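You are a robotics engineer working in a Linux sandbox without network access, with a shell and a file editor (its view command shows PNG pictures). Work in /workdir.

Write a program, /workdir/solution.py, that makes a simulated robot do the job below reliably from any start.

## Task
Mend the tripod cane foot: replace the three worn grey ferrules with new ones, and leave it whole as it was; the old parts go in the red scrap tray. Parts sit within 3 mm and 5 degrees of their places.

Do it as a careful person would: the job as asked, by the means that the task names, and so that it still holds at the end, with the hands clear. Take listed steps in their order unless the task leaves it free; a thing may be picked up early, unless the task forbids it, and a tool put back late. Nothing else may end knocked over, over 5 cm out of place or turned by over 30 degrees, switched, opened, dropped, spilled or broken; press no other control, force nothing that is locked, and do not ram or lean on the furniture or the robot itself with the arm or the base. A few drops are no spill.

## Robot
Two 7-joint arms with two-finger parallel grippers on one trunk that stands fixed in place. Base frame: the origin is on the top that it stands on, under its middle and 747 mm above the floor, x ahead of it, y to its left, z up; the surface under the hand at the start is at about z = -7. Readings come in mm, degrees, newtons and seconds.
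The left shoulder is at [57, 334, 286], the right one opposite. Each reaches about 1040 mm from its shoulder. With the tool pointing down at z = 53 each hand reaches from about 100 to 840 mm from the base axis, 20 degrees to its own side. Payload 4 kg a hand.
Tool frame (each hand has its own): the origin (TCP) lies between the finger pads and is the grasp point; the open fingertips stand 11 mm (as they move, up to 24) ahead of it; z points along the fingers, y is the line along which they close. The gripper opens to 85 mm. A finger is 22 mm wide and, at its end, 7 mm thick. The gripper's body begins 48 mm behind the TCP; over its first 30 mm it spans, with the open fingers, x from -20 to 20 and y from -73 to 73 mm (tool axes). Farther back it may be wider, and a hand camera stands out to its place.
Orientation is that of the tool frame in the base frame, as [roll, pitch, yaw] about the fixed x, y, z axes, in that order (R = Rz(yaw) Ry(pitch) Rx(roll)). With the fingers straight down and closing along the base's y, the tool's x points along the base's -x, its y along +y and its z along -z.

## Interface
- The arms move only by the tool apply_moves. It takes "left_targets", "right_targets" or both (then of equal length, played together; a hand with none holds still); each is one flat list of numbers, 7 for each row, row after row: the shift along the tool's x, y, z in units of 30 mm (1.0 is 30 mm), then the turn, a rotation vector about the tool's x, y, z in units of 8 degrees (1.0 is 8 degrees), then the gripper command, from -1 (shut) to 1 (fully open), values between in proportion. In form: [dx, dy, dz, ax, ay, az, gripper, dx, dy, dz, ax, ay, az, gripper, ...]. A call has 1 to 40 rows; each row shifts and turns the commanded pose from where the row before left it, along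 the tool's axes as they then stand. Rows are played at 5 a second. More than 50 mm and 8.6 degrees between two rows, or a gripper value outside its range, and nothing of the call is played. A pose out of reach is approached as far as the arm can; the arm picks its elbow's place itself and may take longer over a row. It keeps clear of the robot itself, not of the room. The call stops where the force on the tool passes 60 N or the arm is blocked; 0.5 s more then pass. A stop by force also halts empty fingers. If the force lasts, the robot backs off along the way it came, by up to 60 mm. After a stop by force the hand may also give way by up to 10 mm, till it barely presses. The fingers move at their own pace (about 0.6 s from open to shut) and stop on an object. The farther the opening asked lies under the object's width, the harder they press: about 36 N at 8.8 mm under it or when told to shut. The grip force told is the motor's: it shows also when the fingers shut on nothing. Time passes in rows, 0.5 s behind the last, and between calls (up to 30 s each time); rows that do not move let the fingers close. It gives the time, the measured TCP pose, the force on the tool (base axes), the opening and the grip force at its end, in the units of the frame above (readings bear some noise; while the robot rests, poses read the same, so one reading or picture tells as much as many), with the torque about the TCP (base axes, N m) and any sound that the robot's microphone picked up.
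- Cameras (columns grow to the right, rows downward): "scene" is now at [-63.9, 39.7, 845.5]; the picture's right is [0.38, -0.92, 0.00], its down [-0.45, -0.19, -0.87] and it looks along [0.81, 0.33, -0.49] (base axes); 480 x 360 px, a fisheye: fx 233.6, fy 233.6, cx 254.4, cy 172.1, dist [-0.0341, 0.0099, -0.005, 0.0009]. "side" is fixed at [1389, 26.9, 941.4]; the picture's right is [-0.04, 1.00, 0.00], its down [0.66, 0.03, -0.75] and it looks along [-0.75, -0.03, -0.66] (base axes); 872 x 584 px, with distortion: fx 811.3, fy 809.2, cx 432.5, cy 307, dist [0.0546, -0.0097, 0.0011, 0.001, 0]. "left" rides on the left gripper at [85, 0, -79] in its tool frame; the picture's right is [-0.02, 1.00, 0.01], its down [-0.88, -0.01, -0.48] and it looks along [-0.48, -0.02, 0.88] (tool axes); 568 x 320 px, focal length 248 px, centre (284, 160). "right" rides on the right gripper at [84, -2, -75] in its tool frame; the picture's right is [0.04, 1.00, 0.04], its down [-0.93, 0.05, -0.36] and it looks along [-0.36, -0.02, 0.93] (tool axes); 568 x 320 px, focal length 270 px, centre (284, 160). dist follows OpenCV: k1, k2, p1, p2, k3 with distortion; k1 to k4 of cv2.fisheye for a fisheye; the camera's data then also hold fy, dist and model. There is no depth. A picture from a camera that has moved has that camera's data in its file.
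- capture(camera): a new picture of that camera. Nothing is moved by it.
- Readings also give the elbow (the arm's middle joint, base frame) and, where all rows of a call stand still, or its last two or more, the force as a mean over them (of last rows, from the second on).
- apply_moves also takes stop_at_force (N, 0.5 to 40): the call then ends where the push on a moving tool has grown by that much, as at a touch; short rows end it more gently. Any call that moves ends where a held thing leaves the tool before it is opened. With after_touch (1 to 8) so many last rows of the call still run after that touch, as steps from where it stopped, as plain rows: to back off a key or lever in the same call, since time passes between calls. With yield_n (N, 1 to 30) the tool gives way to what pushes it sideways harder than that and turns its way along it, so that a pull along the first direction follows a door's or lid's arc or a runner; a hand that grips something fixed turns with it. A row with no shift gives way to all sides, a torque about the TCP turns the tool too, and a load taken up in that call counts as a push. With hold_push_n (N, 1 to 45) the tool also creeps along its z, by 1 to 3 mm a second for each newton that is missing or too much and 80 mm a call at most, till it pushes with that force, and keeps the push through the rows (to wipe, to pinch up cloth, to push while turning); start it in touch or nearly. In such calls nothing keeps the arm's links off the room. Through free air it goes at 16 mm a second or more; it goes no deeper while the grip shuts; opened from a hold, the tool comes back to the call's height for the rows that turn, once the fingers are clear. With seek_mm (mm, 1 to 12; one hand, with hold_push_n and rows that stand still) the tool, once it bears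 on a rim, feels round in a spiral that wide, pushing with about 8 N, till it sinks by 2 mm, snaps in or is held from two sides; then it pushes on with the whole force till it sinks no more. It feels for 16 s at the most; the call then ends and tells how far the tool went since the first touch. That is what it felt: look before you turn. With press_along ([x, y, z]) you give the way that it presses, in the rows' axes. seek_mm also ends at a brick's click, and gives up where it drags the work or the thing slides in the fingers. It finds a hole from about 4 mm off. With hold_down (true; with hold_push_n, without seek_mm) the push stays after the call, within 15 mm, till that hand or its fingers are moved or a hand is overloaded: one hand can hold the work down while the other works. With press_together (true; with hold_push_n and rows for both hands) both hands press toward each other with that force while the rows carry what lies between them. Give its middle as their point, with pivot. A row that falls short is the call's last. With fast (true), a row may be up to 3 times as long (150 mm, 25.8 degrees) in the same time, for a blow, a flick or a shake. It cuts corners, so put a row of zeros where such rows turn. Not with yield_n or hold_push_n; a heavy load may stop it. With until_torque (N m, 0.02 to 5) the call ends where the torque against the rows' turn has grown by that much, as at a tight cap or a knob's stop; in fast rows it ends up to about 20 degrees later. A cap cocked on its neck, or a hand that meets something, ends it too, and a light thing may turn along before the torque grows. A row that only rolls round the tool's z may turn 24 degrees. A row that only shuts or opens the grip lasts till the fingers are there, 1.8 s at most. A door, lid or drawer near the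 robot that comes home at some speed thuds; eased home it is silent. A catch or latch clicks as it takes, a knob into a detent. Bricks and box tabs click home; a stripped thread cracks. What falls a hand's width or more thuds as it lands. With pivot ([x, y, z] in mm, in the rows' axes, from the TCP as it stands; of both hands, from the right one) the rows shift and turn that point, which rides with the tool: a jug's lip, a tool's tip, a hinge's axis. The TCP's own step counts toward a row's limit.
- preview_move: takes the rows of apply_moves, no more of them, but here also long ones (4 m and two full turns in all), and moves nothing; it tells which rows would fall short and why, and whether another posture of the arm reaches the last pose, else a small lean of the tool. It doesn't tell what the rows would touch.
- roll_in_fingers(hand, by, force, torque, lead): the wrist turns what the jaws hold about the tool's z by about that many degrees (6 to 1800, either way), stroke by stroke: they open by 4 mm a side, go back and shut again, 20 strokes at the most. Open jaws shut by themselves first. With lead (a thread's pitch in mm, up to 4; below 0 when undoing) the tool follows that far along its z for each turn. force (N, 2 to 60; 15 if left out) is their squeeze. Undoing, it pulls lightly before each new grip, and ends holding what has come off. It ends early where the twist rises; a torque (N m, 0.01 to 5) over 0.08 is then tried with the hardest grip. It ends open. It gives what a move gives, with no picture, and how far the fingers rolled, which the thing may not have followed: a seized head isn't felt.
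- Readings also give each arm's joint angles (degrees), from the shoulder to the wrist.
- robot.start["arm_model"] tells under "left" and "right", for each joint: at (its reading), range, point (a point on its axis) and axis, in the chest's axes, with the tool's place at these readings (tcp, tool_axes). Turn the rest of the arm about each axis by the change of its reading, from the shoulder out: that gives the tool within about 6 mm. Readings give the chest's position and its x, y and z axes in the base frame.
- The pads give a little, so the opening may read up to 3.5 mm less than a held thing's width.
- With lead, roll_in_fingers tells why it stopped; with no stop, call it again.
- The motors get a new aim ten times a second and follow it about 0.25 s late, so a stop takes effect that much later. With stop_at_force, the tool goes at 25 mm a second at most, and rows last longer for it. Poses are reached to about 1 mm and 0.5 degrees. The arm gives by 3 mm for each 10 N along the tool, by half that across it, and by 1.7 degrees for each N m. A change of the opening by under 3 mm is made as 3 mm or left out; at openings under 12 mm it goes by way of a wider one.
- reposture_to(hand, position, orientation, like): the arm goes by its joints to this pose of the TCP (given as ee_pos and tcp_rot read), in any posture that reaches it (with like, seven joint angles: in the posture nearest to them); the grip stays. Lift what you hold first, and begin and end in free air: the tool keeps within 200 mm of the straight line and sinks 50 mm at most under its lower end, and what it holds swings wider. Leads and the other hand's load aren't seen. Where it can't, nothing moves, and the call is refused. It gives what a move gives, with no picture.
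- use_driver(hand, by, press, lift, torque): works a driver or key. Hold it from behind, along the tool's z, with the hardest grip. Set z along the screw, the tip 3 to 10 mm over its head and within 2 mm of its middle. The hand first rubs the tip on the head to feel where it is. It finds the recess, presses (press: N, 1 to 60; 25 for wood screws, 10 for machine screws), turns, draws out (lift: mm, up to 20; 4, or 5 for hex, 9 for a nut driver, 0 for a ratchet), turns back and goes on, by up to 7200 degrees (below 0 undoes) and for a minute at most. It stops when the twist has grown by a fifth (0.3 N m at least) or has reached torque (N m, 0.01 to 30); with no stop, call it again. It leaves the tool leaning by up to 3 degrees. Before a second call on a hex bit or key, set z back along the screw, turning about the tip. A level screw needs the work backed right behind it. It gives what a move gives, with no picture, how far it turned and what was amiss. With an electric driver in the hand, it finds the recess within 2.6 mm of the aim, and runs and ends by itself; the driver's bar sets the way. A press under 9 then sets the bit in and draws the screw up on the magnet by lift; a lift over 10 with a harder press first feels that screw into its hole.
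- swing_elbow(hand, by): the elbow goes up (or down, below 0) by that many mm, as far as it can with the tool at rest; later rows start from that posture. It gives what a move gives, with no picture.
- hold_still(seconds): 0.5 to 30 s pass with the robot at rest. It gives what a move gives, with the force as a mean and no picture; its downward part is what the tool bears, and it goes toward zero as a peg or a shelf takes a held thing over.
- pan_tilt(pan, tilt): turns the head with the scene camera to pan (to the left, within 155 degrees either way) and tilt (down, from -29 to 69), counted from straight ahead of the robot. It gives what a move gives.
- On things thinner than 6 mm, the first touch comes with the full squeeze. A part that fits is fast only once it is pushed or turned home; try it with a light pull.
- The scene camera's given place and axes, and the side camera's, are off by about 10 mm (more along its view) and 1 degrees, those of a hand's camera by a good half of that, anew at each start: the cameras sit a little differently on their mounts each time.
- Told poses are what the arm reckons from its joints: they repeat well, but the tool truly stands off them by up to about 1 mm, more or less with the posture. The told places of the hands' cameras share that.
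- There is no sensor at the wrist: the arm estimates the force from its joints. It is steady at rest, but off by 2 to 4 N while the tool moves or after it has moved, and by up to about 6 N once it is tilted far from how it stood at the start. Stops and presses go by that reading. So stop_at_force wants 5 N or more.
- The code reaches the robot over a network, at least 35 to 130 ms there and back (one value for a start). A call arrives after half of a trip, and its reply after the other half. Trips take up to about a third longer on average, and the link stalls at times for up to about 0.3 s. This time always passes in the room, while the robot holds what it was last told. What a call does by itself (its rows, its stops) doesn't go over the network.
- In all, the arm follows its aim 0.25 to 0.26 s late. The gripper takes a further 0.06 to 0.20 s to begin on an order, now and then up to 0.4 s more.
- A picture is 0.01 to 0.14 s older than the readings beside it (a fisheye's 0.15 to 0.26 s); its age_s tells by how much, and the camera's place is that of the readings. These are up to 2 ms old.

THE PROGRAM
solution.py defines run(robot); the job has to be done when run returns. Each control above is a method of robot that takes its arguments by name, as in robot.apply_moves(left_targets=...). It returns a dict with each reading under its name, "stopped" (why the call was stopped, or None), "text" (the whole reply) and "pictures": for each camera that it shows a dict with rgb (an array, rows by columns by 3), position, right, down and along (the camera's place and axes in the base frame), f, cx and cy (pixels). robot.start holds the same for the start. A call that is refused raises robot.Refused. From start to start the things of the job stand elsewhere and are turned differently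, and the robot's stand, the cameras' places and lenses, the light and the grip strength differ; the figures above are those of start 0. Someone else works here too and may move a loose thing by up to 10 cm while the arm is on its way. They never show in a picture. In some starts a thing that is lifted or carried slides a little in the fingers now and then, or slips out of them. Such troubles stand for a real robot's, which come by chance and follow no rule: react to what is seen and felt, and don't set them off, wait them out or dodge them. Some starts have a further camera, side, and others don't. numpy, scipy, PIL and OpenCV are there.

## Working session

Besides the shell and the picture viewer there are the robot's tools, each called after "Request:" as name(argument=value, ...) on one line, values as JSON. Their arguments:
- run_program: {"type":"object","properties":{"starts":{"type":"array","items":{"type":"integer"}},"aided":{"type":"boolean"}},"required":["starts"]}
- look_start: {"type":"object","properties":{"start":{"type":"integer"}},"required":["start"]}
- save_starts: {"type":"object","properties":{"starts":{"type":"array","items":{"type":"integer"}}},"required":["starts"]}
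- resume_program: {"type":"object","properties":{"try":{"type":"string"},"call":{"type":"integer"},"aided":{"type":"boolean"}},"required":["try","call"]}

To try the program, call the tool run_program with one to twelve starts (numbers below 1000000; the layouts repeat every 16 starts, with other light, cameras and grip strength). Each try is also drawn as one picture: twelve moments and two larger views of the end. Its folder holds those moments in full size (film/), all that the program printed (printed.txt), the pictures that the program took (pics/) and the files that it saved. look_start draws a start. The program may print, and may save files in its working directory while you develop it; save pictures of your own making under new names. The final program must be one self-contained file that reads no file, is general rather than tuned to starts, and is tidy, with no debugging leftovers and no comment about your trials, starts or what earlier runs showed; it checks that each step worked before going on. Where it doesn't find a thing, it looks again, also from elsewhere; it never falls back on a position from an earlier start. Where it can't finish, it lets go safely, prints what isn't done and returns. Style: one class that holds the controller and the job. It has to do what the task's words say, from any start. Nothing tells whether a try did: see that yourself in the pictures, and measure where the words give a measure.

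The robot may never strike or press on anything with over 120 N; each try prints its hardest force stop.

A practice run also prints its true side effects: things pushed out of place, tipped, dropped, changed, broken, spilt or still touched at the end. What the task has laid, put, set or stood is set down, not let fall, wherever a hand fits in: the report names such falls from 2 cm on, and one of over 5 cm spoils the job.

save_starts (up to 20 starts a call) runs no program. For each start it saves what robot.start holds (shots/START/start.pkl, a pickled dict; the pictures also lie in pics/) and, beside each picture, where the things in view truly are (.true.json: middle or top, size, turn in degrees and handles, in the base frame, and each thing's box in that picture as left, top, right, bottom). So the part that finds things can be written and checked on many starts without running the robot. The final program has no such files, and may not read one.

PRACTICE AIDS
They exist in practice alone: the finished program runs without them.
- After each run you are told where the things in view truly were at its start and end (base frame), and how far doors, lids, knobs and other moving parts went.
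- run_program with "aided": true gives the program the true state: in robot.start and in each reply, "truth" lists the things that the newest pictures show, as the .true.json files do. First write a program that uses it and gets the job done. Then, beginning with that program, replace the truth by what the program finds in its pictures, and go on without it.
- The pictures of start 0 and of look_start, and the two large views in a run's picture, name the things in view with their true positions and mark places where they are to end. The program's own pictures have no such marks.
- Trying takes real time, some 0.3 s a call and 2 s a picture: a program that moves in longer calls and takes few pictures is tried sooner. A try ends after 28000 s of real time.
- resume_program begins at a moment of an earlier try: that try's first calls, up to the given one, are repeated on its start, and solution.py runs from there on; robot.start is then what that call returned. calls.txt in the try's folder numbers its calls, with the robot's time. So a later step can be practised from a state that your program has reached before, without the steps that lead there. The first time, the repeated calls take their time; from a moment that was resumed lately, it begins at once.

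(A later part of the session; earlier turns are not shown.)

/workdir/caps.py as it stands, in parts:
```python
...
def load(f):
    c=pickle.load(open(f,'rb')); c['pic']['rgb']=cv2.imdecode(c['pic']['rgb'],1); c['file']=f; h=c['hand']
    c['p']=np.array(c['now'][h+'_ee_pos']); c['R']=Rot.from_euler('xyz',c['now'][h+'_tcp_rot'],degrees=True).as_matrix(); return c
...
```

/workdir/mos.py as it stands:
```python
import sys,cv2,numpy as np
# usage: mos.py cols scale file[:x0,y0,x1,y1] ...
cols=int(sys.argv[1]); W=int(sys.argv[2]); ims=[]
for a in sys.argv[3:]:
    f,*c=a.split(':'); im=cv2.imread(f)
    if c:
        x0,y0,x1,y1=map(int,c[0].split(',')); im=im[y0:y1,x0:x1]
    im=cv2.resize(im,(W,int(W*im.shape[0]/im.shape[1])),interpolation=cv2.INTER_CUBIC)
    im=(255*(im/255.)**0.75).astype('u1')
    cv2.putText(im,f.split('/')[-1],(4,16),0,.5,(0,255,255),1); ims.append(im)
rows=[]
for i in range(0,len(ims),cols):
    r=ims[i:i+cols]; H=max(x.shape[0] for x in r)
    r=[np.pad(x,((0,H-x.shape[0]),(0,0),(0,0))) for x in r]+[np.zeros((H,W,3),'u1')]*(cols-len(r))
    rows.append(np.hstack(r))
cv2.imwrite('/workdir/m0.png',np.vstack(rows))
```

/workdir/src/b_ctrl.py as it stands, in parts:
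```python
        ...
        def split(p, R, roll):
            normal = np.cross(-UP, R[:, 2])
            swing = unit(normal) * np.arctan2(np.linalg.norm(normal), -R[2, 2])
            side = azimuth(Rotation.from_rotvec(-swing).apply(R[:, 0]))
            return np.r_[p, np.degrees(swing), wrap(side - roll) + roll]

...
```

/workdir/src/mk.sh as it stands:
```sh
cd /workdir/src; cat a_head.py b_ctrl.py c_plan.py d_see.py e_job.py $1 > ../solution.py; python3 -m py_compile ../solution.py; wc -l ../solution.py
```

View /workdir/runs/034_start90123/film.png

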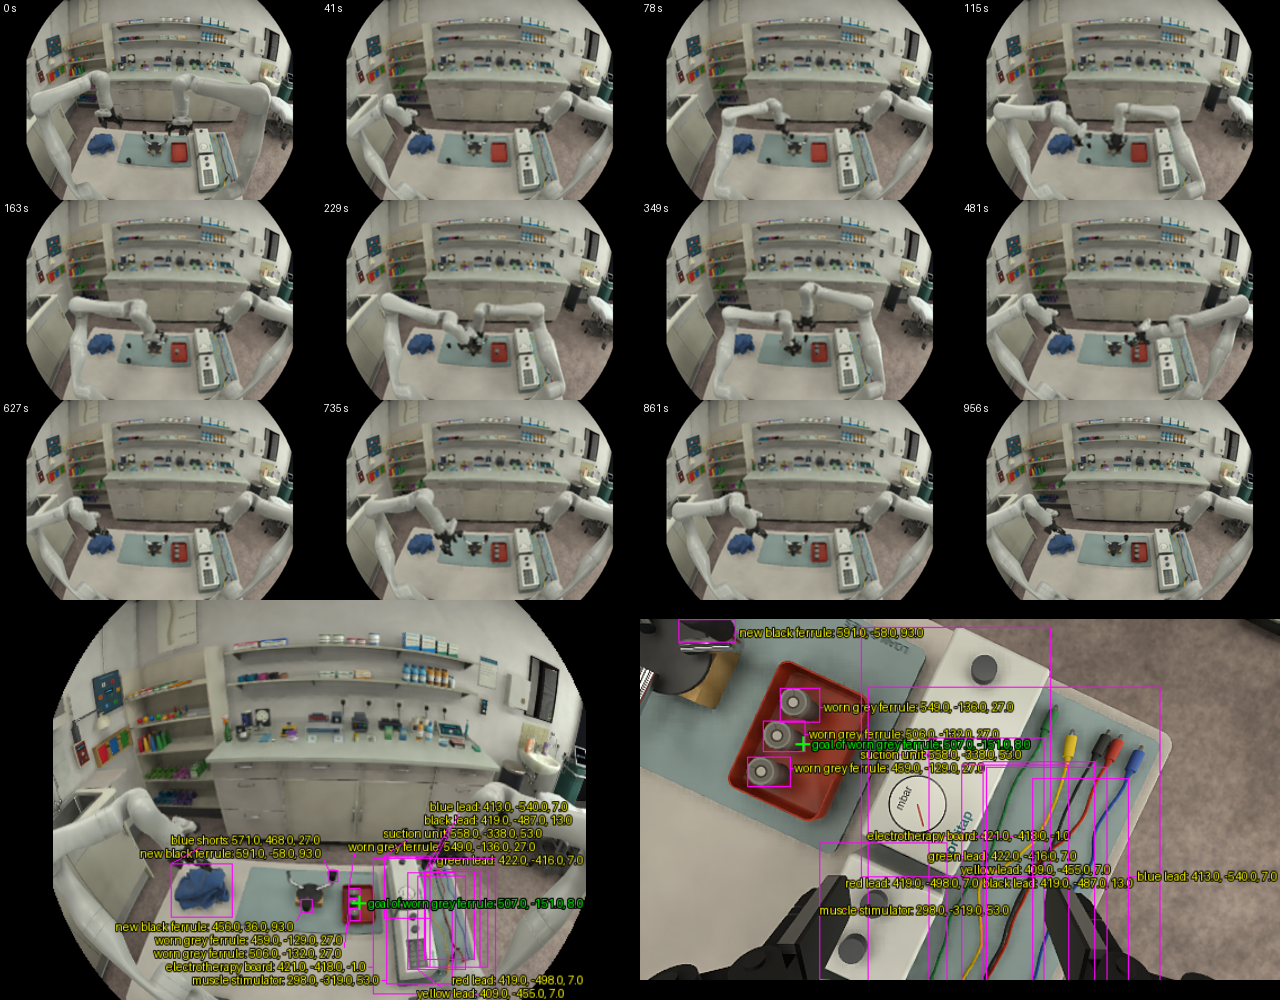

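```bash
cd /workdir; sh src/mk.sh; cp solution.py src/old/clean_035.py; awk 'length>120' solution.py; grep -n "open(\|pickle\|Spy\|truth" solution.py; python3 -m pyflakes solution.py 2>&1 | head
```

```text
1328 ../solution.py
python3.13: No module named pyflakes
```

Request:
run_program(starts=[12800,12801,12803,12805,12806,12808,12809,12810,12811,12812,12813,12815])

```text
start 12800: the program ran to its end; ended at 480 s after 285 calls; force stops 0; side effects: none; picture: runs/035_start12800/film.png
truly, at the start (base frame, mm): new black ferrule middle [698.0, 190.0, 21.0], turned -128.0 degrees; new black ferrule middle [708.0, 73.0, 21.0], turned 115.0 degrees; new black ferrule middle [504.0, 135.0, 21.0], turned 67.0 degrees; worn grey ferrule middle [617.0, -87.0, 91.0], turned 92.0 degrees; worn grey ferrule middle [612.0, 77.0, 91.0], turned 92.0 degrees; worn grey ferrule middle [473.0, -9.0, 91.0], turned 92.0 degrees; scrap top [607.0, -198.0, 7.0], turned -97.0 degrees; tripod cane foot middle [543.0, -7.0, 52.0], turned 92.0 degrees; muscle stimulator middle [353.0, -378.0, 51.0], turned 2.0 degrees; red scrap tray middle [607.0, -198.0, 18.0], turned -97.0 degrees; cane repair board middle [568.0, -6.0, 13.0], turned 92.0 degrees; suction unit middle [613.0, -370.0, 51.0], turned 2.0 degrees; blue shorts middle [546.0, 433.0, 25.0], its own corners (two of the hem, then the upper outer ends) [[597.0, 426.0, -6.0], [587.0, 545.0, -6.0], [478.0, 555.0, -2.0], [457.0, 405.0, -4.0]], the middle of its top edge [525.0, 511.0, -6.0], 19% lying open
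truly, at the end (base frame, mm): new black ferrule middle [617.0, -89.0, 91.0], turned -143.0 degrees; new black ferrule middle [615.0, 75.0, 91.0], turned 86.0 degrees; new black ferrule middle [474.0, -8.0, 91.0], turned 63.0 degrees; worn grey ferrule middle [657.0, -188.0, 25.0], turned 47.0 degrees; worn grey ferrule middle [557.0, -205.0, 25.0], turned 136.0 degrees; worn grey ferrule middle [609.0, -181.0, 25.0], turned 122.0 degrees; scrap top [608.0, -198.0, 7.0], turned -97.0 degrees; muscle stimulator middle [353.0, -378.0, 51.0], turned 2.0 degrees; blue shorts middle [546.0, 433.0, 25.0], its own corners (two of the hem, then the upper outer ends) [[597.0, 426.0, -6.0], [587.0, 545.0, -6.0], [478.0, 555.0, -2.0], [457.0, 405.0, -4.0]], the middle of its top edge [525.0, 511.0, -6.0], 19% lying open; suction unit middle [613.0, -370.0, 51.0], turned 2.0 degrees; electrotherapy board middle [486.0, -464.0, -2.0], turned 2.0 degrees; yellow lead middle [487.0, -503.0, 5.0]; black lead middle [479.0, -519.0, 7.0]; green lead middle [479.0, -522.0, 9.0]; red lead middle [488.0, -544.0, 5.0]; green plug middle [283.0, -459.0, 10.0], turned 26.0 degrees
Done: the new ferrules are fitted and the worn ones are in the scrap tray.

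start 12801: the program ran to its end; ended at 537 s after 353 calls; force stops 0; side effects: none; picture: runs/035_start12801/film.png
truly, at the start (base frame, mm): new black ferrule middle [590.0, -79.0, 25.0], turned -125.0 degrees; new black ferrule middle [564.0, 72.0, 25.0], turned -4.0 degrees; new black ferrule middle [412.0, 219.0, 25.0], turned -22.0 degrees; worn grey ferrule middle [519.0, -94.0, 95.0], turned 102.0 degrees; worn grey ferrule middle [486.0, 67.0, 95.0], turned 102.0 degrees; worn grey ferrule middle [364.0, -42.0, 95.0], turned 102.0 degrees; scrap top [476.0, -228.0, 11.0], turned -73.0 degrees; red scrap tray middle [476.0, -228.0, 22.0], turned -73.0 degrees; tripod cane foot middle [433.0, -28.0, 56.0], turned 102.0 degrees; suction unit middle [565.0, -373.0, 55.0], turned 12.0 degrees; muscle stimulator middle [310.0, -426.0, 55.0], turned 12.0 degrees; cane repair board middle [457.0, -23.0, 17.0], turned 102.0 degrees; blue shorts middle [358.0, 405.0, 29.0], its own corners (two of the hem, then the upper outer ends) [[410.0, 407.0, -2.0], [379.0, 523.0, -2.0], [271.0, 514.0, 2.0], [276.0, 362.0, 0.0]], the middle of its top edge [324.0, 479.0, -2.0], 19% lying open
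truly, at the end (base frame, mm): new black ferrule middle [518.0, -94.0, 95.0], turned -95.0 degrees; new black ferrule middle [488.0, 67.0, 95.0], turned 24.0 degrees; new black ferrule middle [363.0, -39.0, 95.0], turned -24.0 degrees; worn grey ferrule middle [524.0, -224.0, 29.0], turned 42.0 degrees; worn grey ferrule middle [423.0, -225.0, 29.0], turned -123.0 degrees; worn grey ferrule middle [472.0, -212.0, 29.0], turned 177.0 degrees; scrap top [477.0, -228.0, 11.0], turned -73.0 degrees; suction unit middle [565.0, -373.0, 55.0], turned 12.0 degrees; blue shorts middle [358.0, 405.0, 29.0], its own corners (two of the hem, then the upper outer ends) [[410.0, 407.0, -2.0], [379.0, 523.0, -2.0], [271.0, 514.0, 2.0], [276.0, 362.0, 0.0]], the middle of its top edge [324.0, 479.0, -2.0], 19% lying open; muscle stimulator middle [310.0, -426.0, 55.0], turned 12.0 degrees; green lead middle [456.0, -486.0, 9.0]; electrotherapy board middle [456.0, -488.0, 2.0], turned 12.0 degrees; red scrap tray middle [477.0, -228.0, 22.0], turned -73.0 degrees; yellow lead middle [462.0, -509.0, 9.0]; black lead middle [452.0, -552.0, 11.0]; red lead middle [466.0, -572.0, 9.0]
Done: the new ferrules are fitted and the worn ones are in the scrap tray.

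start 12803: the program ran to its end; ended at 596 s after 360 calls; force stops 0; side effects: none; picture: runs/035_start12803/film.png
truly, at the start (base frame, mm): new black ferrule middle [678.0, 20.0, 27.0], turned -23.0 degrees; new black ferrule middle [686.0, 138.0, 27.0], turned 102.0 degrees; new black ferrule middle [444.0, 110.0, 27.0], turned 158.0 degrees; worn grey ferrule middle [617.0, -55.0, 97.0], turned 100.0 degrees; worn grey ferrule middle [588.0, 107.0, 97.0], turned 100.0 degrees; worn grey ferrule middle [463.0, 0.0, 97.0], turned 100.0 degrees; scrap top [590.0, -166.0, 13.0], turned -83.0 degrees; tripod cane foot middle [533.0, 13.0, 58.0], turned 100.0 degrees; blue shorts middle [468.0, 448.0, 32.0], its own corners (two of the hem, then the upper outer ends) [[520.0, 449.0, 0.0], [492.0, 565.0, 0.0], [383.0, 558.0, 4.0], [385.0, 407.0, 2.0]], the middle of its top edge [436.0, 522.0, 0.0], 19% lying open; cane repair board middle [556.0, 17.0, 19.0], turned 100.0 degrees; muscle stimulator middle [401.0, -382.0, 57.0], turned 10.0 degrees; red scrap tray middle [590.0, -166.0, 24.0], turned -83.0 degrees
truly, at the end (base frame, mm): new black ferrule middle [617.0, -55.0, 97.0], turned -27.0 degrees; new black ferrule middle [589.0, 107.0, 97.0], turned 116.0 degrees; new black ferrule middle [463.0, 2.0, 97.0], turned 158.0 degrees; worn grey ferrule middle [637.0, -143.0, 31.0], turned 70.0 degrees; worn grey ferrule middle [542.0, -157.0, 31.0], turned 130.0 degrees; worn grey ferrule middle [588.0, -150.0, 31.0], turned 161.0 degrees; scrap top [590.0, -165.0, 13.0], turned -83.0 degrees; muscle stimulator middle [401.0, -382.0, 57.0], turned 10.0 degrees; blue shorts middle [468.0, 448.0, 32.0], its own corners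 (two of the hem, then the upper outer ends) [[520.0, 449.0, 0.0], [492.0, 565.0, 0.0], [383.0, 558.0, 4.0], [385.0, 407.0, 2.0]], the middle of its top edge [436.0, 522.0, 0.0], 19% lying open; green lead middle [530.0, -445.0, 12.0]; electrotherapy board middle [545.0, -447.0, 4.0], turned 10.0 degrees; suction unit middle [656.0, -335.0, 57.0], turned 10.0 degrees; yellow lead middle [538.0, -499.0, 13.0]; black lead middle [570.0, -522.0, 14.0]; red lead middle [559.0, -528.0, 12.0]; green plug middle [319.0, -487.0, 16.0], turned 100.0 degrees
Setback: the right hand fell short of its goal
Done: the new ferrules are fitted and the worn ones are in the scrap tray.

start 12805: the program ran to its end; ended at 549 s after 338 calls; force stops 0; side effects: none; picture: runs/035_start12805/film.png
truly, at the start (base frame, mm): new black ferrule middle [598.0, 95.0, 19.0], turned 74.0 degrees; new black ferrule middle [539.0, 182.0, 19.0], turned 41.0 degrees; new black ferrule middle [355.0, 7.0, 19.0], turned 116.0 degrees; worn grey ferrule middle [621.0, -61.0, 89.0], turned 121.0 degrees; worn grey ferrule middle [537.0, 80.0, 89.0], turned 121.0 degrees; worn grey ferrule middle [457.0, -63.0, 89.0], turned 121.0 degrees; scrap top [629.0, -181.0, 5.0], turned 134.0 degrees; tripod cane foot middle [518.0, -27.0, 50.0], turned 121.0 degrees; red scrap tray middle [629.0, -181.0, 16.0], turned 134.0 degrees; cane repair board middle [539.0, -14.0, 11.0], turned 121.0 degrees; muscle stimulator middle [531.0, -443.0, 49.0], turned 31.0 degrees; suction unit middle [755.0, -310.0, 49.0], turned 31.0 degrees; blue shorts middle [306.0, 359.0, 24.0], its own corners (two of the hem, then the upper outer ends) [[354.0, 378.0, -8.0], [288.0, 477.0, -8.0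], [188.0, 433.0, -4.0], [242.0, 291.0, -6.0]], the middle of its top edge [250.0, 417.0, -8.0], 19% lying open; electrotherapy board middle [689.0, -454.0, -4.0], turned 31.0 degrees; yellow lead middle [695.0, -482.0, 4.0]
truly, at the end (base frame, mm): new black ferrule middle [538.0, 81.0, 89.0], turned 104.0 degrees; new black ferrule middle [621.0, -61.0, 89.0], turned 58.0 degrees; new black ferrule middle [457.0, -62.0, 89.0], turned 90.0 degrees; worn grey ferrule middle [671.0, -152.0, 23.0], turned 106.0 degrees; worn grey ferrule middle [584.0, -201.0, 23.0], turned 168.0 degrees; worn grey ferrule middle [618.0, -166.0, 23.0], turned 38.0 degrees; scrap top [630.0, -181.0, 5.0], turned 134.0 degrees; muscle stimulator middle [531.0, -443.0, 49.0], turned 31.0 degrees; blue shorts middle [306.0, 359.0, 24.0], its own corners (two of the hem, then the upper outer ends) [[354.0, 378.0, -8.0], [288.0, 477.0, -8.0], [188.0, 433.0, -4.0], [242.0, 291.0, -6.0]], the middle of its top edge [250.0, 417.0, -8.0], 19% lying open; yellow plug middle [506.0, -598.0, 8.0], turned 115.0 degrees; red scrap tray middle [630.0, -181.0, 16.0], turned 134.0 degrees; electrotherapy board middle [689.0, -454.0, -4.0], turned 31.0 degrees; yellow lead middle [695.0, -482.0, 4.0]; black plug middle [523.0, -622.0, 8.0], turned -59.0 degrees; suction unit middle [755.0, -310.0, 49.0], turned 31.0 degrees; green lead middle [709.0, -487.0, 6.0]
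Done: the new ferrules are fitted and the worn ones are in the scrap tray.

start 12806: the program ran to its end; ended at 588 s after 366 calls; force stops 0; side effects: none; picture: runs/035_start12806/film.png
truly, at the start (base frame, mm): new black ferrule middle [620.0, 105.0, 27.0], turned -30.0 degrees; new black ferrule middle [502.0, 128.0, 27.0], turned -21.0 degrees; new black ferrule middle [401.0, 133.0, 27.0], turned -130.0 degrees; worn grey ferrule middle [619.0, -120.0, 97.0], turned 95.0 degrees; worn grey ferrule middle [604.0, 44.0, 97.0], turned 95.0 degrees; worn grey ferrule middle [470.0, -50.0, 97.0], turned 95.0 degrees; scrap top [578.0, -231.0, 12.0], turned 102.0 degrees; blue shorts middle [517.0, 395.0, 31.0], its own corners (two of the hem, then the upper outer ends) [[568.0, 391.0, 0.0], [551.0, 509.0, 0.0], [442.0, 513.0, 3.0], [430.0, 362.0, 1.0]], the middle of its top edge [492.0, 472.0, 0.0], 19% lying open; tripod cane foot middle [540.0, -44.0, 57.0], turned 95.0 degrees; cane repair board middle [565.0, -42.0, 18.0], turned 95.0 degrees; muscle stimulator middle [372.0, -425.0, 57.0], turned 5.0 degrees; red scrap tray middle [578.0, -231.0, 23.0], turned 102.0 degrees
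truly, at the end (base frame, mm): new black ferrule middle [620.0, -120.0, 97.0], turned -16.0 degrees; new black ferrule middle [471.0, -50.0, 97.0], turned -37.0 degrees; new black ferrule middle [606.0, 44.0, 97.0], turned -92.0 degrees; worn grey ferrule middle [624.0, -203.0, 31.0], turned 68.0 degrees; worn grey ferrule middle [526.0, -226.0, 31.0], turned 142.0 degrees; worn grey ferrule middle [574.0, -214.0, 31.0], turned 5.0 degrees; scrap top [579.0, -232.0, 12.0], turned 102.0 degrees; muscle stimulator middle [372.0, -425.0, 57.0], turned 5.0 degrees; blue shorts middle [517.0, 395.0, 31.0], its own corners (two of the hem, then the upper outer ends) [[568.0, 391.0, 0.0], [551.0, 509.0, 0.0], [442.0, 513.0, 3.0], [430.0, 362.0, 1.0]], the middle of its top edge [492.0, 472.0, 0.0], 19% lying open; suction unit middle [631.0, -403.0, 57.0], turned 5.0 degrees; green lead middle [513.0, -511.0, 11.0]; electrotherapy board middle [510.0, -504.0, 3.0], turned 5.0 degrees; red scrap tray middle [579.0, -232.0, 23.0], turned 102.0 degrees; yellow lead middle [507.0, -539.0, 11.0]; black lead middle [515.0, -574.0, 11.0]; red lead middle [518.0, -594.0, 11.0]
Done: the new ferrules are fitted and the worn ones are in the scrap tray.

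start 12808: the program ran to its end; ended at 590 s after 356 calls; force stops 0; side effects: none; picture: runs/035_start12808/film.png
truly, at the start (base frame, mm): new black ferrule middle [683.0, 157.0, 10.0], turned -179.0 degrees; new black ferrule middle [636.0, 93.0, 20.0], turned -128.0 degrees; new black ferrule middle [466.0, 167.0, 20.0], turned 86.0 degrees; worn grey ferrule middle [557.0, -66.0, 90.0], turned 88.0 degrees; worn grey ferrule middle [562.0, 98.0, 90.0], turned 88.0 degrees; worn grey ferrule middle [418.0, 21.0, 90.0], turned 88.0 degrees; scrap top [499.0, -187.0, 5.0], turned -90.0 degrees; tripod cane foot middle [489.0, 18.0, 50.0], turned 88.0 degrees; red scrap tray middle [499.0, -187.0, 16.0], turned -90.0 degrees; cane repair board middle [513.0, 18.0, 11.0], turned 88.0 degrees; suction unit middle [537.0, -348.0, 50.0], turned -2.0 degrees; muscle stimulator middle [277.0, -340.0, 50.0], turned -2.0 degrees; blue shorts middle [517.0, 457.0, 24.0], its own corners (two of the hem, then the upper outer ends) [[567.0, 447.0, -7.0], [564.0, 567.0, -7.0], [456.0, 583.0, -4.0], [426.0, 434.0, -6.0]], the middle of its top edge [501.0, 537.0, -7.0], 19% lying open; green lead middle [407.0, -430.0, 4.0]; electrotherapy board middle [405.0, -434.0, -4.0], turned -2.0 degrees; yellow lead middle [397.0, -459.0, 6.0]
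truly, at the end (base frame, mm): new black ferrule middle [555.0, -67.0, 90.0], turned 164.0 degrees; new black ferrule middle [564.0, 97.0, 90.0], turned -176.0 degrees; new black ferrule middle [418.0, 22.0, 90.0], turned 69.0 degrees; worn grey ferrule middle [545.0, -197.0, 24.0], turned -168.0 degrees; worn grey ferrule middle [450.0, -168.0, 24.0], turned 118.0 degrees; worn grey ferrule middle [500.0, -170.0, 24.0], turned 13.0 degrees; scrap top [499.0, -187.0, 5.0], turned -90.0 degrees; suction unit middle [537.0, -348.0, 50.0], turned -2.0 degrees; blue shorts middle [517.0, 457.0, 24.0], its own corners (two of the hem, then the upper outer ends) [[567.0, 447.0, -7.0], [564.0, 567.0, -7.0], [456.0, 583.0, -4.0], [426.0, 434.0, -6.0]], the middle of its top edge [501.0, 537.0, -7.0], 19% lying open; green lead middle [407.0, -430.0, 4.0]; yellow lead middle [397.0, -459.0, 6.0]; electrotherapy board middle [405.0, -434.0, -4.0], turned -2.0 degrees; muscle stimulator middle [277.0, -340.0, 50.0], turned -2.0 degrees; black lead middle [412.0, -498.0, 8.0]; yellow plug middle [581.0, -472.0, 8.0], turned -118.0 degrees; red lead middle [402.0, -525.0, 4.0]
Done: the new ferrules are fitted and the worn ones are in the scrap tray.

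start 12809: the program ran to its end; ended at 529 s after 345 calls; force stops 0; side effects: none; picture: runs/035_start12809/film.png
truly, at the start (base frame, mm): new black ferrule middle [733.0, -44.0, 12.0], turned -135.0 degrees; new black ferrule middle [746.0, 70.0, 12.0], turned -83.0 degrees; new black ferrule middle [507.0, 217.0, 22.0], turned 45.0 degrees; worn grey ferrule middle [608.0, -127.0, 92.0], turned 86.0 degrees; worn grey ferrule middle [621.0, 37.0, 92.0], turned 86.0 degrees; worn grey ferrule middle [473.0, -34.0, 92.0], turned 86.0 degrees; scrap top [553.0, -227.0, 8.0], turned 74.0 degrees; red scrap tray middle [553.0, -227.0, 19.0], turned 74.0 degrees; suction unit middle [574.0, -408.0, 52.0], turned -4.0 degrees; muscle stimulator middle [314.0, -387.0, 52.0], turned -4.0 degrees; tripod cane foot middle [543.0, -39.0, 53.0], turned 86.0 degrees; electrotherapy board middle [437.0, -487.0, -1.0], turned -4.0 degrees; green lead middle [430.0, -498.0, 6.0]; yellow lead middle [424.0, -518.0, 6.0]; cane repair board middle [567.0, -41.0, 14.0], turned 86.0 degrees; black lead middle [420.0, -541.0, 8.0]
truly, at the end (base frame, mm): new black ferrule middle [610.0, -128.0, 92.0], turned -123.0 degrees; new black ferrule middle [474.0, -36.0, 92.0], turned -129.0 degrees; new black ferrule middle [621.0, 36.0, 92.0], turned 34.0 degrees; worn grey ferrule middle [503.0, -223.0, 26.0], turned -170.0 degrees; worn grey ferrule middle [597.0, -250.0, 26.0], turned 103.0 degrees; worn grey ferrule middle [551.0, -238.0, 26.0], turned 40.0 degrees; scrap top [555.0, -229.0, 8.0], turned 74.0 degrees; suction unit middle [574.0, -408.0, 52.0], turned -4.0 degrees; muscle stimulator middle [314.0, -387.0, 52.0], turned -4.0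 degrees; blue shorts middle [593.0, 398.0, 26.0], its own corners (two of the hem, then the upper outer ends) [[643.0, 385.0, -5.0], [645.0, 505.0, -5.0], [539.0, 526.0, -2.0], [501.0, 379.0, -3.0]], the middle of its top edge [580.0, 478.0, -5.0], 19% lying open; green lead middle [430.0, -498.0, 6.0]; electrotherapy board middle [437.0, -487.0, -1.0], turned -4.0 degrees; yellow lead middle [424.0, -518.0, 6.0]; red scrap tray middle [555.0, -229.0, 19.0], turned 74.0 degrees; black lead middle [420.0, -541.0, 8.0]; red lead middle [430.0, -578.0, 6.0]
Done: the new ferrules are fitted and the worn ones are in the scrap tray.

start 12810: the program ran to its end; ended at 544 s after 331 calls; force stops 0; side effects: none; picture: runs/035_start12810/film.png
truly, at the start (base frame, mm): new black ferrule middle [625.0, -74.0, 25.0], turned 144.0 degrees; new black ferrule middle [626.0, 199.0, 25.0], turned 99.0 degrees; new black ferrule middle [395.0, 193.0, 25.0], turned -91.0 degrees; worn grey ferrule middle [578.0, -101.0, 95.0], turned 95.0 degrees; worn grey ferrule middle [565.0, 63.0, 95.0], turned 95.0 degrees; worn grey ferrule middle [430.0, -31.0, 95.0], turned 95.0 degrees; scrap top [531.0, -218.0, 10.0], turned -72.0 degrees; tripod cane foot middle [501.0, -25.0, 55.0], turned 95.0 degrees; red scrap tray middle [531.0, -218.0, 21.0], turned -72.0 degrees; muscle stimulator middle [331.0, -405.0, 55.0], turned 5.0 degrees; cane repair board middle [525.0, -23.0, 16.0], turned 95.0 degrees
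truly, at the end (base frame, mm): new black ferrule middle [566.0, 63.0, 95.0], turned 173.0 degrees; new black ferrule middle [431.0, -31.0, 95.0], turned 69.0 degrees; new black ferrule middle [580.0, -100.0, 95.0], turned -78.0 degrees; worn grey ferrule middle [579.0, -193.0, 31.0], turned 91.0 degrees; worn grey ferrule middle [482.0, -217.0, 29.0], turned -161.0 degrees; worn grey ferrule middle [519.0, -202.0, 29.0], turned 5.0 degrees; scrap top [528.0, -219.0, 10.0], turned -72.0 degrees; blue shorts middle [479.0, 415.0, 29.0], its own corners (two of the hem, then the upper outer ends) [[531.0, 410.0, -3.0], [514.0, 529.0, -3.0], [405.0, 533.0, 1.0], [392.0, 382.0, -1.0]], the middle of its top edge [455.0, 491.0, -3.0], 19% lying open; suction unit middle [590.0, -384.0, 55.0], turned 5.0 degrees; muscle stimulator middle [331.0, -405.0, 55.0], turned 5.0 degrees; electrotherapy board middle [468.0, -484.0, 1.0], turned 5.0 degrees; green lead middle [469.0, -505.0, 9.0]; red scrap tray middle [528.0, -219.0, 21.0], turned -72.0 degrees; yellow lead middle [451.0, -525.0, 9.0]; black lead middle [472.0, -544.0, 9.0]; red lead middle [479.0, -575.0, 10.0]
Done: the new ferrules are fitted and the worn ones are in the scrap tray.

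start 12811: the program ran to its end; ended at 499 s after 310 calls; force stops 0; side effects: none; picture: runs/035_start12811/film.png
truly, at the start (base frame, mm): new black ferrule middle [700.0, 115.0, 23.0], turned 144.0 degrees; new black ferrule middle [666.0, 54.0, 23.0], turned 138.0 degrees; new black ferrule middle [428.0, 212.0, 23.0], turned -64.0 degrees; worn grey ferrule middle [590.0, -56.0, 93.0], turned 86.0 degrees; worn grey ferrule middle [601.0, 107.0, 93.0], turned 86.0 degrees; worn grey ferrule middle [454.0, 35.0, 93.0], turned 86.0 degrees; scrap top [506.0, -151.0, 8.0], turned -94.0 degrees; red scrap tray middle [506.0, -151.0, 19.0], turned -94.0 degrees; tripod cane foot middle [525.0, 30.0, 53.0], turned 86.0 degrees; muscle stimulator middle [298.0, -319.0, 53.0], turned -4.0 degrees; suction unit middle [557.0, -338.0, 53.0], turned -4.0 degrees; cane repair board middle [549.0, 29.0, 14.0], turned 86.0 degrees; green lead middle [422.0, -416.0, 7.0]; electrotherapy board middle [421.0, -418.0, -1.0], turned -4.0 degrees; blue shorts middle [571.0, 468.0, 27.0], its own corners (two of the hem, then the upper outer ends) [[621.0, 456.0, -4.0], [623.0, 575.0, -4.0], [516.0, 596.0, -1.0], [480.0, 449.0, -3.0]], the middle of its top edge [558.0, 548.0, -4.0], 19% lying open; yellow lead middle [414.0, -456.0, 7.0]
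truly, at the end (base frame, mm): new black ferrule middle [590.0, -57.0, 93.0], turned 116.0 degrees; new black ferrule middle [603.0, 106.0, 93.0], turned 141.0 degrees; new black ferrule middle [455.0, 35.0, 93.0], turned -62.0 degrees; worn grey ferrule middle [556.0, -136.0, 27.0], turned 41.0 degrees; worn grey ferrule middle [460.0, -130.0, 27.0], turned 116.0 degrees; worn grey ferrule middle [507.0, -132.0, 27.0], turned 56.0 degrees; scrap top [507.0, -151.0, 8.0], turned -94.0 degrees; suction unit middle [557.0, -338.0, 53.0], turned -4.0 degrees; green lead middle [422.0, -416.0, 7.0]; electrotherapy board middle [421.0, -418.0, -1.0], turned -4.0 degrees; yellow lead middle [414.0, -456.0, 7.0]; blue shorts middle [571.0, 468.0, 27.0], its own corners (two of the hem, then the upper outer ends) [[621.0, 456.0, -4.0], [623.0, 575.0, -4.0], [516.0, 596.0, -1.0], [480.0, 449.0, -3.0]], the middle of its top edge [558.0, 548.0, -4.0], 19% lying open; muscle stimulator middle [298.0, -319.0, 53.0], turned -4.0 degrees; black lead middle [419.0, -487.0, 13.0]; red lead middle [418.0, -498.0, 7.0]; blue lead middle [413.0, -541.0, 7.0]
Done: the new ferrules are fitted and the worn ones are in the scrap tray.

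start 12812: the program ran to its end; ended at 637 s after 402 calls; force stops 0; side effects: none; picture: runs/035_start12812/film.png
truly, at the start (base frame, mm): new black ferrule middle [643.0, 186.0, 20.0], turned -161.0 degrees; new black ferrule middle [564.0, 225.0, 20.0], turned 43.0 degrees; new black ferrule middle [381.0, 287.0, 20.0], turned -136.0 degrees; worn grey ferrule middle [599.0, 12.0, 90.0], turned 98.0 degrees; worn grey ferrule middle [578.0, 174.0, 90.0], turned 98.0 degrees; worn grey ferrule middle [448.0, 74.0, 90.0], turned 98.0 degrees; scrap top [612.0, -93.0, 5.0], turned 97.0 degrees; muscle stimulator middle [368.0, -305.0, 50.0], turned 8.0 degrees; tripod cane foot middle [518.0, 84.0, 50.0], turned 98.0 degrees; red scrap tray middle [612.0, -93.0, 16.0], turned 97.0 degrees; cane repair board middle [542.0, 87.0, 11.0], turned 98.0 degrees; suction unit middle [625.0, -270.0, 50.0], turned 8.0 degrees
truly, at the end (base frame, mm): new black ferrule middle [579.0, 175.0, 90.0], turned -116.0 degrees; new black ferrule middle [598.0, 12.0, 90.0], turned 28.0 degrees; new black ferrule middle [447.0, 77.0, 90.0], turned -136.0 degrees; worn grey ferrule middle [659.0, -70.0, 24.0], turned 69.0 degrees; worn grey ferrule middle [563.0, -83.0, 24.0], turned 130.0 degrees; worn grey ferrule middle [611.0, -76.0, 24.0], turned 128.0 degrees; scrap top [612.0, -93.0, 5.0], turned 97.0 degrees; muscle stimulator middle [368.0, -305.0, 50.0], turned 8.0 degrees; green lead middle [489.0, -391.0, 5.0]; yellow lead middle [523.0, -412.0, 4.0]; electrotherapy board middle [508.0, -377.0, -4.0], turned 8.0 degrees; black lead middle [505.0, -443.0, 4.0]; red lead middle [521.0, -468.0, 4.0]; suction unit middle [625.0, -270.0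, 50.0], turned 8.0 degrees; blue shorts middle [474.0, 521.0, 24.0], its own corners (two of the hem, then the upper outer ends) [[526.0, 520.0, -7.0], [503.0, 637.0, -7.0], [394.0, 635.0, -4.0], [389.0, 484.0, -6.0]], the middle of its top edge [446.0, 597.0, -7.0], 19% lying open; blue lead middle [525.0, -498.0, 4.0]
Setback: a new ferrule is no longer in the fingers
Done: the new ferrules are fitted and the worn ones are in the scrap tray.

start 12813: the program ran to its end; ended at 588 s after 366 calls; force stops 0; side effects: none; picture: runs/035_start12813/film.png
truly, at the start (base frame, mm): new black ferrule middle [616.0, -100.0, 23.0], turned 174.0 degrees; new black ferrule middle [595.0, 44.0, 23.0], turned -70.0 degrees; new black ferrule middle [343.0, 171.0, 23.0], turned 108.0 degrees; worn grey ferrule middle [548.0, -79.0, 93.0], turned 98.0 degrees; worn grey ferrule middle [525.0, 83.0, 93.0], turned 98.0 degrees; worn grey ferrule middle [396.0, -18.0, 93.0], turned 98.0 degrees; scrap top [488.0, -196.0, 8.0], turned -85.0 degrees; suction unit middle [575.0, -361.0, 53.0], turned 8.0 degrees; red scrap tray middle [488.0, -196.0, 19.0], turned -85.0 degrees; tripod cane foot middle [466.0, -8.0, 53.0], turned 98.0 degrees; cane repair board middle [490.0, -4.0, 14.0], turned 98.0 degrees; muscle stimulator middle [318.0, -397.0, 53.0], turned 8.0 degrees; blue shorts middle [419.0, 430.0, 27.0], its own corners (two of the hem, then the upper outer ends) [[471.0, 428.0, -4.0], [448.0, 546.0, -4.0], [339.0, 543.0, -1.0], [334.0, 392.0, -3.0]], the middle of its top edge [390.0, 505.0, -4.0], 19% lying open; electrotherapy board middle [459.0, -468.0, -1.0], turned 8.0 degrees; green lead middle [459.0, -483.0, 8.0]; green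 plug middle [672.0, -436.0, 11.0], turned 71.0 degrees
truly, at the end (base frame, mm): new black ferrule middle [524.0, 84.0, 93.0], turned 145.0 degrees; new black ferrule middle [548.0, -79.0, 93.0], turned -86.0 degrees; new black ferrule middle [396.0, -18.0, 93.0], turned 86.0 degrees; worn grey ferrule middle [534.0, -173.0, 27.0], turned 8.0 degrees; worn grey ferrule middle [440.0, -184.0, 27.0], turned 128.0 degrees; worn grey ferrule middle [486.0, -179.0, 27.0], turned 157.0 degrees; scrap top [489.0, -196.0, 8.0], turned -85.0 degrees; suction unit middle [575.0, -361.0, 53.0], turned 8.0 degrees; blue shorts middle [419.0, 430.0, 27.0], its own corners (two of the hem, then the upper outer ends) [[471.0, 428.0, -4.0], [448.0, 546.0, -4.0], [339.0, 543.0, -1.0], [334.0, 392.0, -3.0]], the middle of its top edge [390.0, 505.0, -4.0], 19% lying open; muscle stimulator middle [318.0, -397.0, 53.0], turned 8.0 degrees; green lead middle [459.0, -483.0, 8.0]; electrotherapy board middle [459.0, -468.0, -1.0], turned 8.0 degrees; yellow lead middle [473.0, -511.0, 7.0]; red scrap tray middle [489.0, -196.0, 19.0], turned -85.0 degrees; black lead middle [472.0, -547.0, 9.0]; red lead middle [472.0, -558.0, 7.0]
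Setback: a new ferrule is not where it was
Done: the new ferrules are fitted and the worn ones are in the scrap tray.

start 12815: the program ran to its end; ended at 530 s after 321 calls; force stops 0; side effects: none; picture: runs/035_start12815/film.png
truly, at the start (base frame, mm): new black ferrule middle [601.0, -47.0, 20.0], turned -123.0 degrees; new black ferrule middle [415.0, 205.0, 20.0], turned -48.0 degrees; new black ferrule middle [544.0, 250.0, 20.0], turned 101.0 degrees; worn grey ferrule middle [520.0, -90.0, 90.0], turned 99.0 degrees; worn grey ferrule middle [494.0, 72.0, 90.0], turned 99.0 degrees; worn grey ferrule middle [366.0, -31.0, 90.0], turned 99.0 degrees; scrap top [472.0, -205.0, 5.0], turned -71.0 degrees; tripod cane foot middle [436.0, -20.0, 50.0], turned 99.0 degrees; red scrap tray middle [472.0, -205.0, 16.0], turned -71.0 degrees; cane repair board middle [460.0, -16.0, 11.0], turned 99.0 degrees; blue shorts middle [382.0, 417.0, 24.0], its own corners (two of the hem, then the upper outer ends) [[434.0, 416.0, -7.0], [409.0, 533.0, -7.0], [300.0, 529.0, -4.0], [298.0, 377.0, -6.0]], the middle of its top edge [352.0, 492.0, -7.0], 19% lying open; suction unit middle [552.0, -371.0, 50.0], turned 9.0 degrees; muscle stimulator middle [295.0, -412.0, 50.0], turned 9.0 degrees
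truly, at the end (base frame, mm): new black ferrule middle [494.0, 73.0, 90.0], turned -124.0 degrees; new black ferrule middle [519.0, -89.0, 90.0], turned -64.0 degrees; new black ferrule middle [366.0, -30.0, 90.0], turned 59.0 degrees; worn grey ferrule middle [521.0, -200.0, 24.0], turned 54.0 degrees; worn grey ferrule middle [422.0, -203.0, 24.0], turned 161.0 degrees; worn grey ferrule middle [467.0, -189.0, 24.0], turned -173.0 degrees; scrap top [473.0, -206.0, 5.0], turned -72.0 degrees; suction unit middle [552.0, -371.0, 50.0], turned 9.0 degrees; blue shorts middle [382.0, 417.0, 24.0], its own corners (two of the hem, then the upper outer ends) [[434.0, 416.0, -7.0], [409.0, 533.0, -7.0], [300.0, 529.0, -4.0], [298.0, 377.0, -6.0]], the middle of its top edge [352.0, 492.0, -7.0], 19% lying open; muscle stimulator middle [295.0, -412.0, 50.0], turned 9.0 degrees; green lead middle [429.0, -493.0, 6.0]; electrotherapy board middle [438.0, -480.0, -4.0], turned 9.0 degrees; yellow lead middle [436.0, -510.0, 6.0]; green plug middle [597.0, -450.0, 8.0], turned 81.0 degrees; red scrap tray middle [473.0, -206.0, 16.0], turned -72.0 degrees; yellow plug middle [631.0, -433.0, 9.0], turned 47.0 degrees
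Done: the new ferrules are fitted and the worn ones are in the scrap tray.
```

View /workdir/runs/035_start12810/film.png

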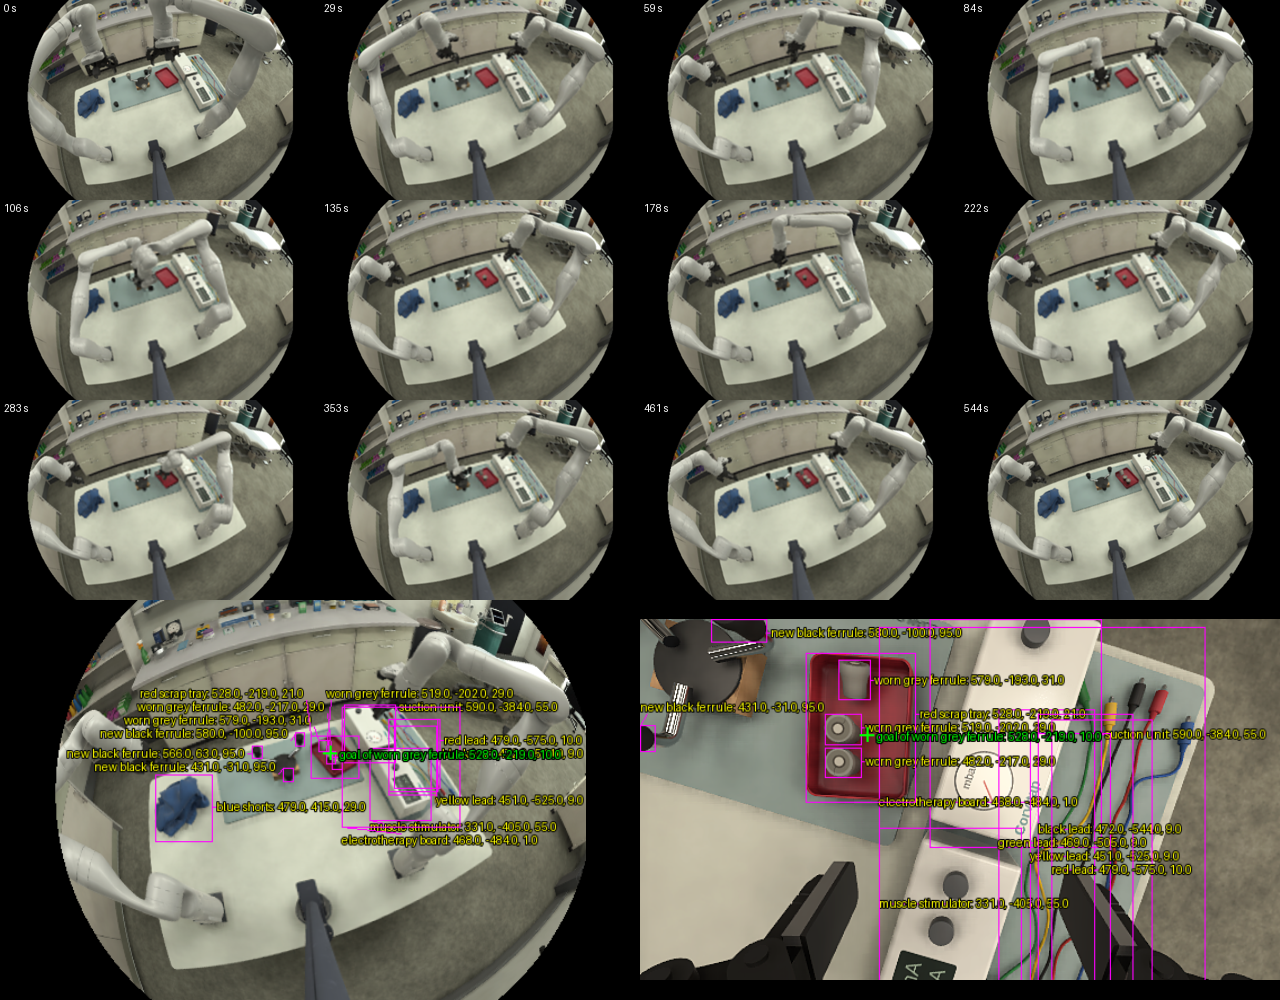

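```bash
cd /workdir; python3 - <<'E'
import json,glob
for r in ('12812','12803','12810'):
    print(r,' '.join('%s%s:%d,%d,%d'%(f.split('/')[-1][:3],f.split('_')[-1][0],*json.load(open(f))['position']) for f in sorted(glob.glob('/workdir/runs/035_start%s/pics/*.json'%r))[14:]))
E
```

```text
12812 040r:547,65,391 045l:531,107,407 056r:448,86,278 058r:452,91,251 084r:603,-61,196 092r:525,74,408 095r:373,309,270 097r:376,324,178 104r:375,322,194 106r:444,67,278 108r:443,124,239 120l:531,108,407 127r:503,113,259 130r:501,111,264 152l:532,106,408 160r:568,-11,280 162r:577,-2,252 189r:625,-73,196 197l:533,107,407 200l:579,207,271 202l:587,193,182 208l:585,193,195 210l:606,25,278 213l:624,-33,242 221l:533,105,407 230r:631,74,259 232r:632,71,265 258r:527,73,407 266l:586,169,279 268l:592,164,253 290l:579,-83,196 297l:530,106,408 301l:640,161,271 303l:637,145,180 309l:637,149,195 315l:559,87,391 317l:471,165,369 320r:547,92,392 322r:457,-41,344 328l:614,51,258 330l:612,45,164 336l:614,45,178 350l:604,484,174 352l:603,445,72 358l:611,452,86 372l:532,106,408 374l:629,196,271 376l:633,180,182 383l:633,182,197 385l:577,187,278 387l:609,135,240 393l:613,136,241 403r:525,73,407 411l:622,106,248 413l:621,105,251 439l:560,87,392 441l:471,166,368 444r:548,91,391 447r:458,-41,346
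12803 041r:564,-3,391 048l:697,118,285 050l:700,101,194 057l:699,103,207 067l:542,33,415 077r:501,15,282 079r:504,14,258 109r:594,-106,202 116r:543,4,417 118r:450,136,282 120r:449,152,191 127r:450,149,206 130r:463,-7,286 132r:470,52,252 141r:544,5,415 148l:497,-28,284 150l:497,-27,289 174l:543,33,414 183r:594,-87,295 185r:603,-78,267 207r:609,-156,211 215r:543,5,415 217r:432,224,282 226l:566,8,391 228l:484,97,367 231r:568,19,392 234r:474,-88,358 238l:544,34,415 240l:695,1,283 242l:701,-11,194 248l:701,-10,209 250l:613,-45,285 253l:647,-95,254 261l:542,33,415 270r:660,4,272 272r:658,4,276 300r:544,4,415 307l:600,102,291 309l:604,96,265 333l:556,-157,209 339l:543,34,416 341l:438,175,284 343l:442,160,192 350l:442,163,208 352l:585,114,285 354l:617,65,254 363r:544,5,415 371l:604,65,283 373l:605,66,289 398l:567,10,392 400l:485,96,366 403r:569,20,390 405r:473,-87,359
12810 041r:537,-47,390 048l:510,-22,413 062r:322,-64,226 065r:328,-64,202 085r:490,-97,145 097l:510,-23,413 100l:634,179,275 102l:640,163,183 109l:638,167,197 111l:422,-29,283 113l:423,-77,244 125r:500,-40,413 138l:353,-25,253 140l:351,-25,256 163l:510,-23,413 174r:580,-89,284 176r:585,-85,261 198r:581,-178,204 206l:510,-22,413 208l:389,174,276 210l:391,155,182 217l:391,157,198 219l:572,-99,285 221l:584,-147,243 230l:510,-22,413 240r:581,-59,279 242r:582,-61,284 263r:501,-40,411 272l:561,79,285 274l:561,68,259 296l:473,-224,201 303l:511,-21,413 306l:622,-64,281 309l:616,-87,189 315l:616,-83,203 317l:551,93,281 319l:568,32,251 331r:500,-40,412 344l:488,67,253 346l:487,66,257 367l:530,-39,391 369l:444,73,362 373r:521,-18,391 375r:443,-106,363
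```

```bash
cd /workdir; python3 mos.py 3 480 runs/035_start12812/pics/{303,309,315,328,350,352}_*.png runs/035_start12803/pics/217_right.png runs/035_start12810/pics/{198,206}_*.png; sed -n '176,190p' runs/035_start12803/calls.txt | tr '\n' ';'
```

```text
176 290.9 s apply_moves;177 292.3 s apply_moves;178 294.3 s apply_moves;179 297.3 s apply_moves;180 298.6 s apply_moves;181 298.7 s capture;182 301.4 s apply_moves;183 301.5 s capture;184 310.1 s apply_moves;185 312.1 s apply_moves;186 313.9 s apply_moves;187 315.1 s apply_moves;188 326.9 s reposture_to;189 330.3 s apply_moves;190 330.4 s capture;
```

View /workdir/m0.png

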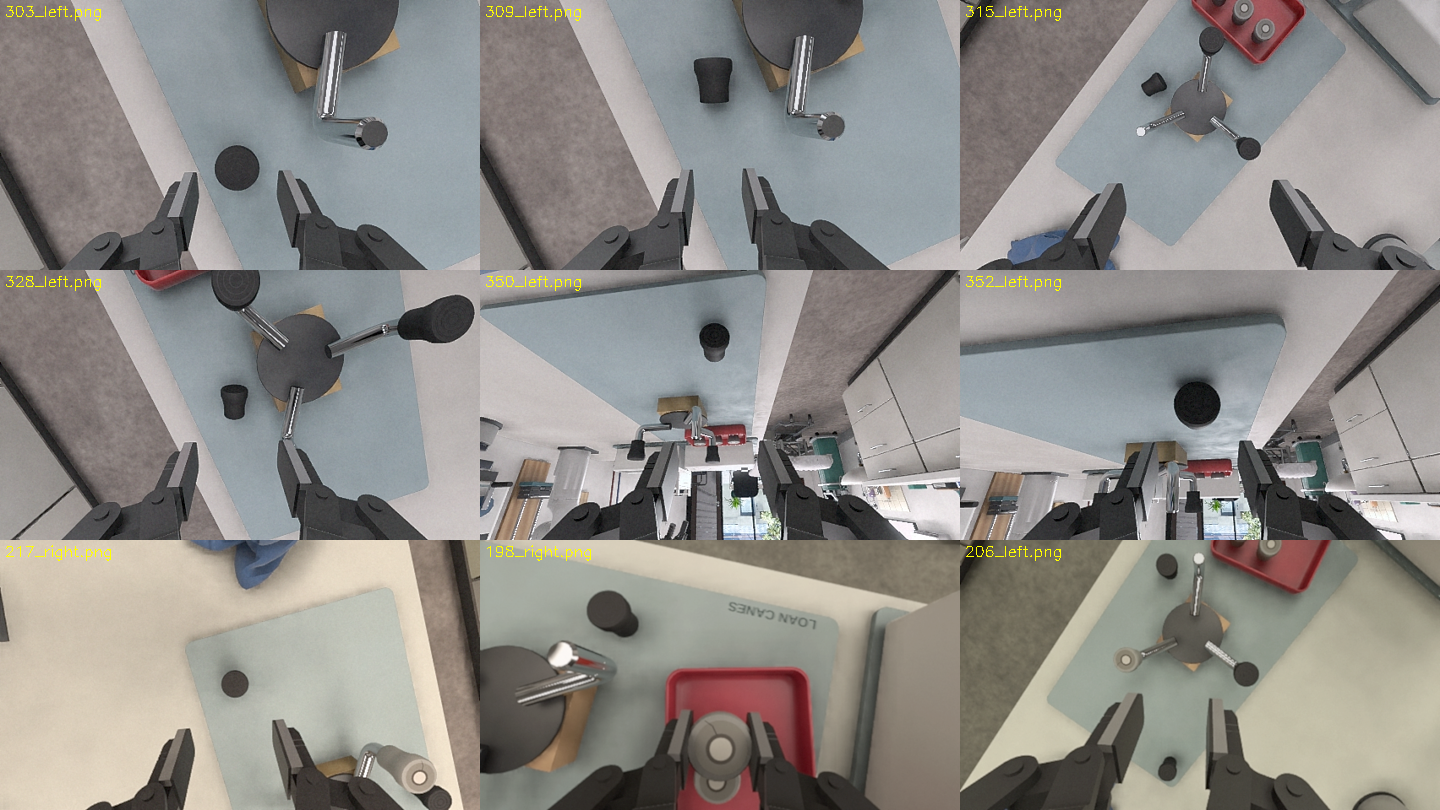

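```bash
cd /workdir; cmp solution.py runs/035_start12815/solution.py && echo "identical to tested file"; grep -n "print(\|^import\|^from\|^class\|^def run" solution.py; grep -niE "start [0-9]|trial|debug|todo|earlier run" solution.py
```

```text
identical to tested file
6:import collections
7:import contextlib
8:import itertools
9:import re
11:import cv2
12:import numpy as np
13:from scipy import ndimage, optimize
14:from scipy.spatial.distance import cdist
15:from scipy.spatial.transform import Rotation
46:class Setback(Exception):
96:class FerruleSwap:
1318:                print("Setback:", why)
1322:            print("Not done:", "; ".join(self.undone()))
1324:            print("Done: the new ferrules are fitted and the worn ones are in the scrap tray.")
1327:def run(robot):
```

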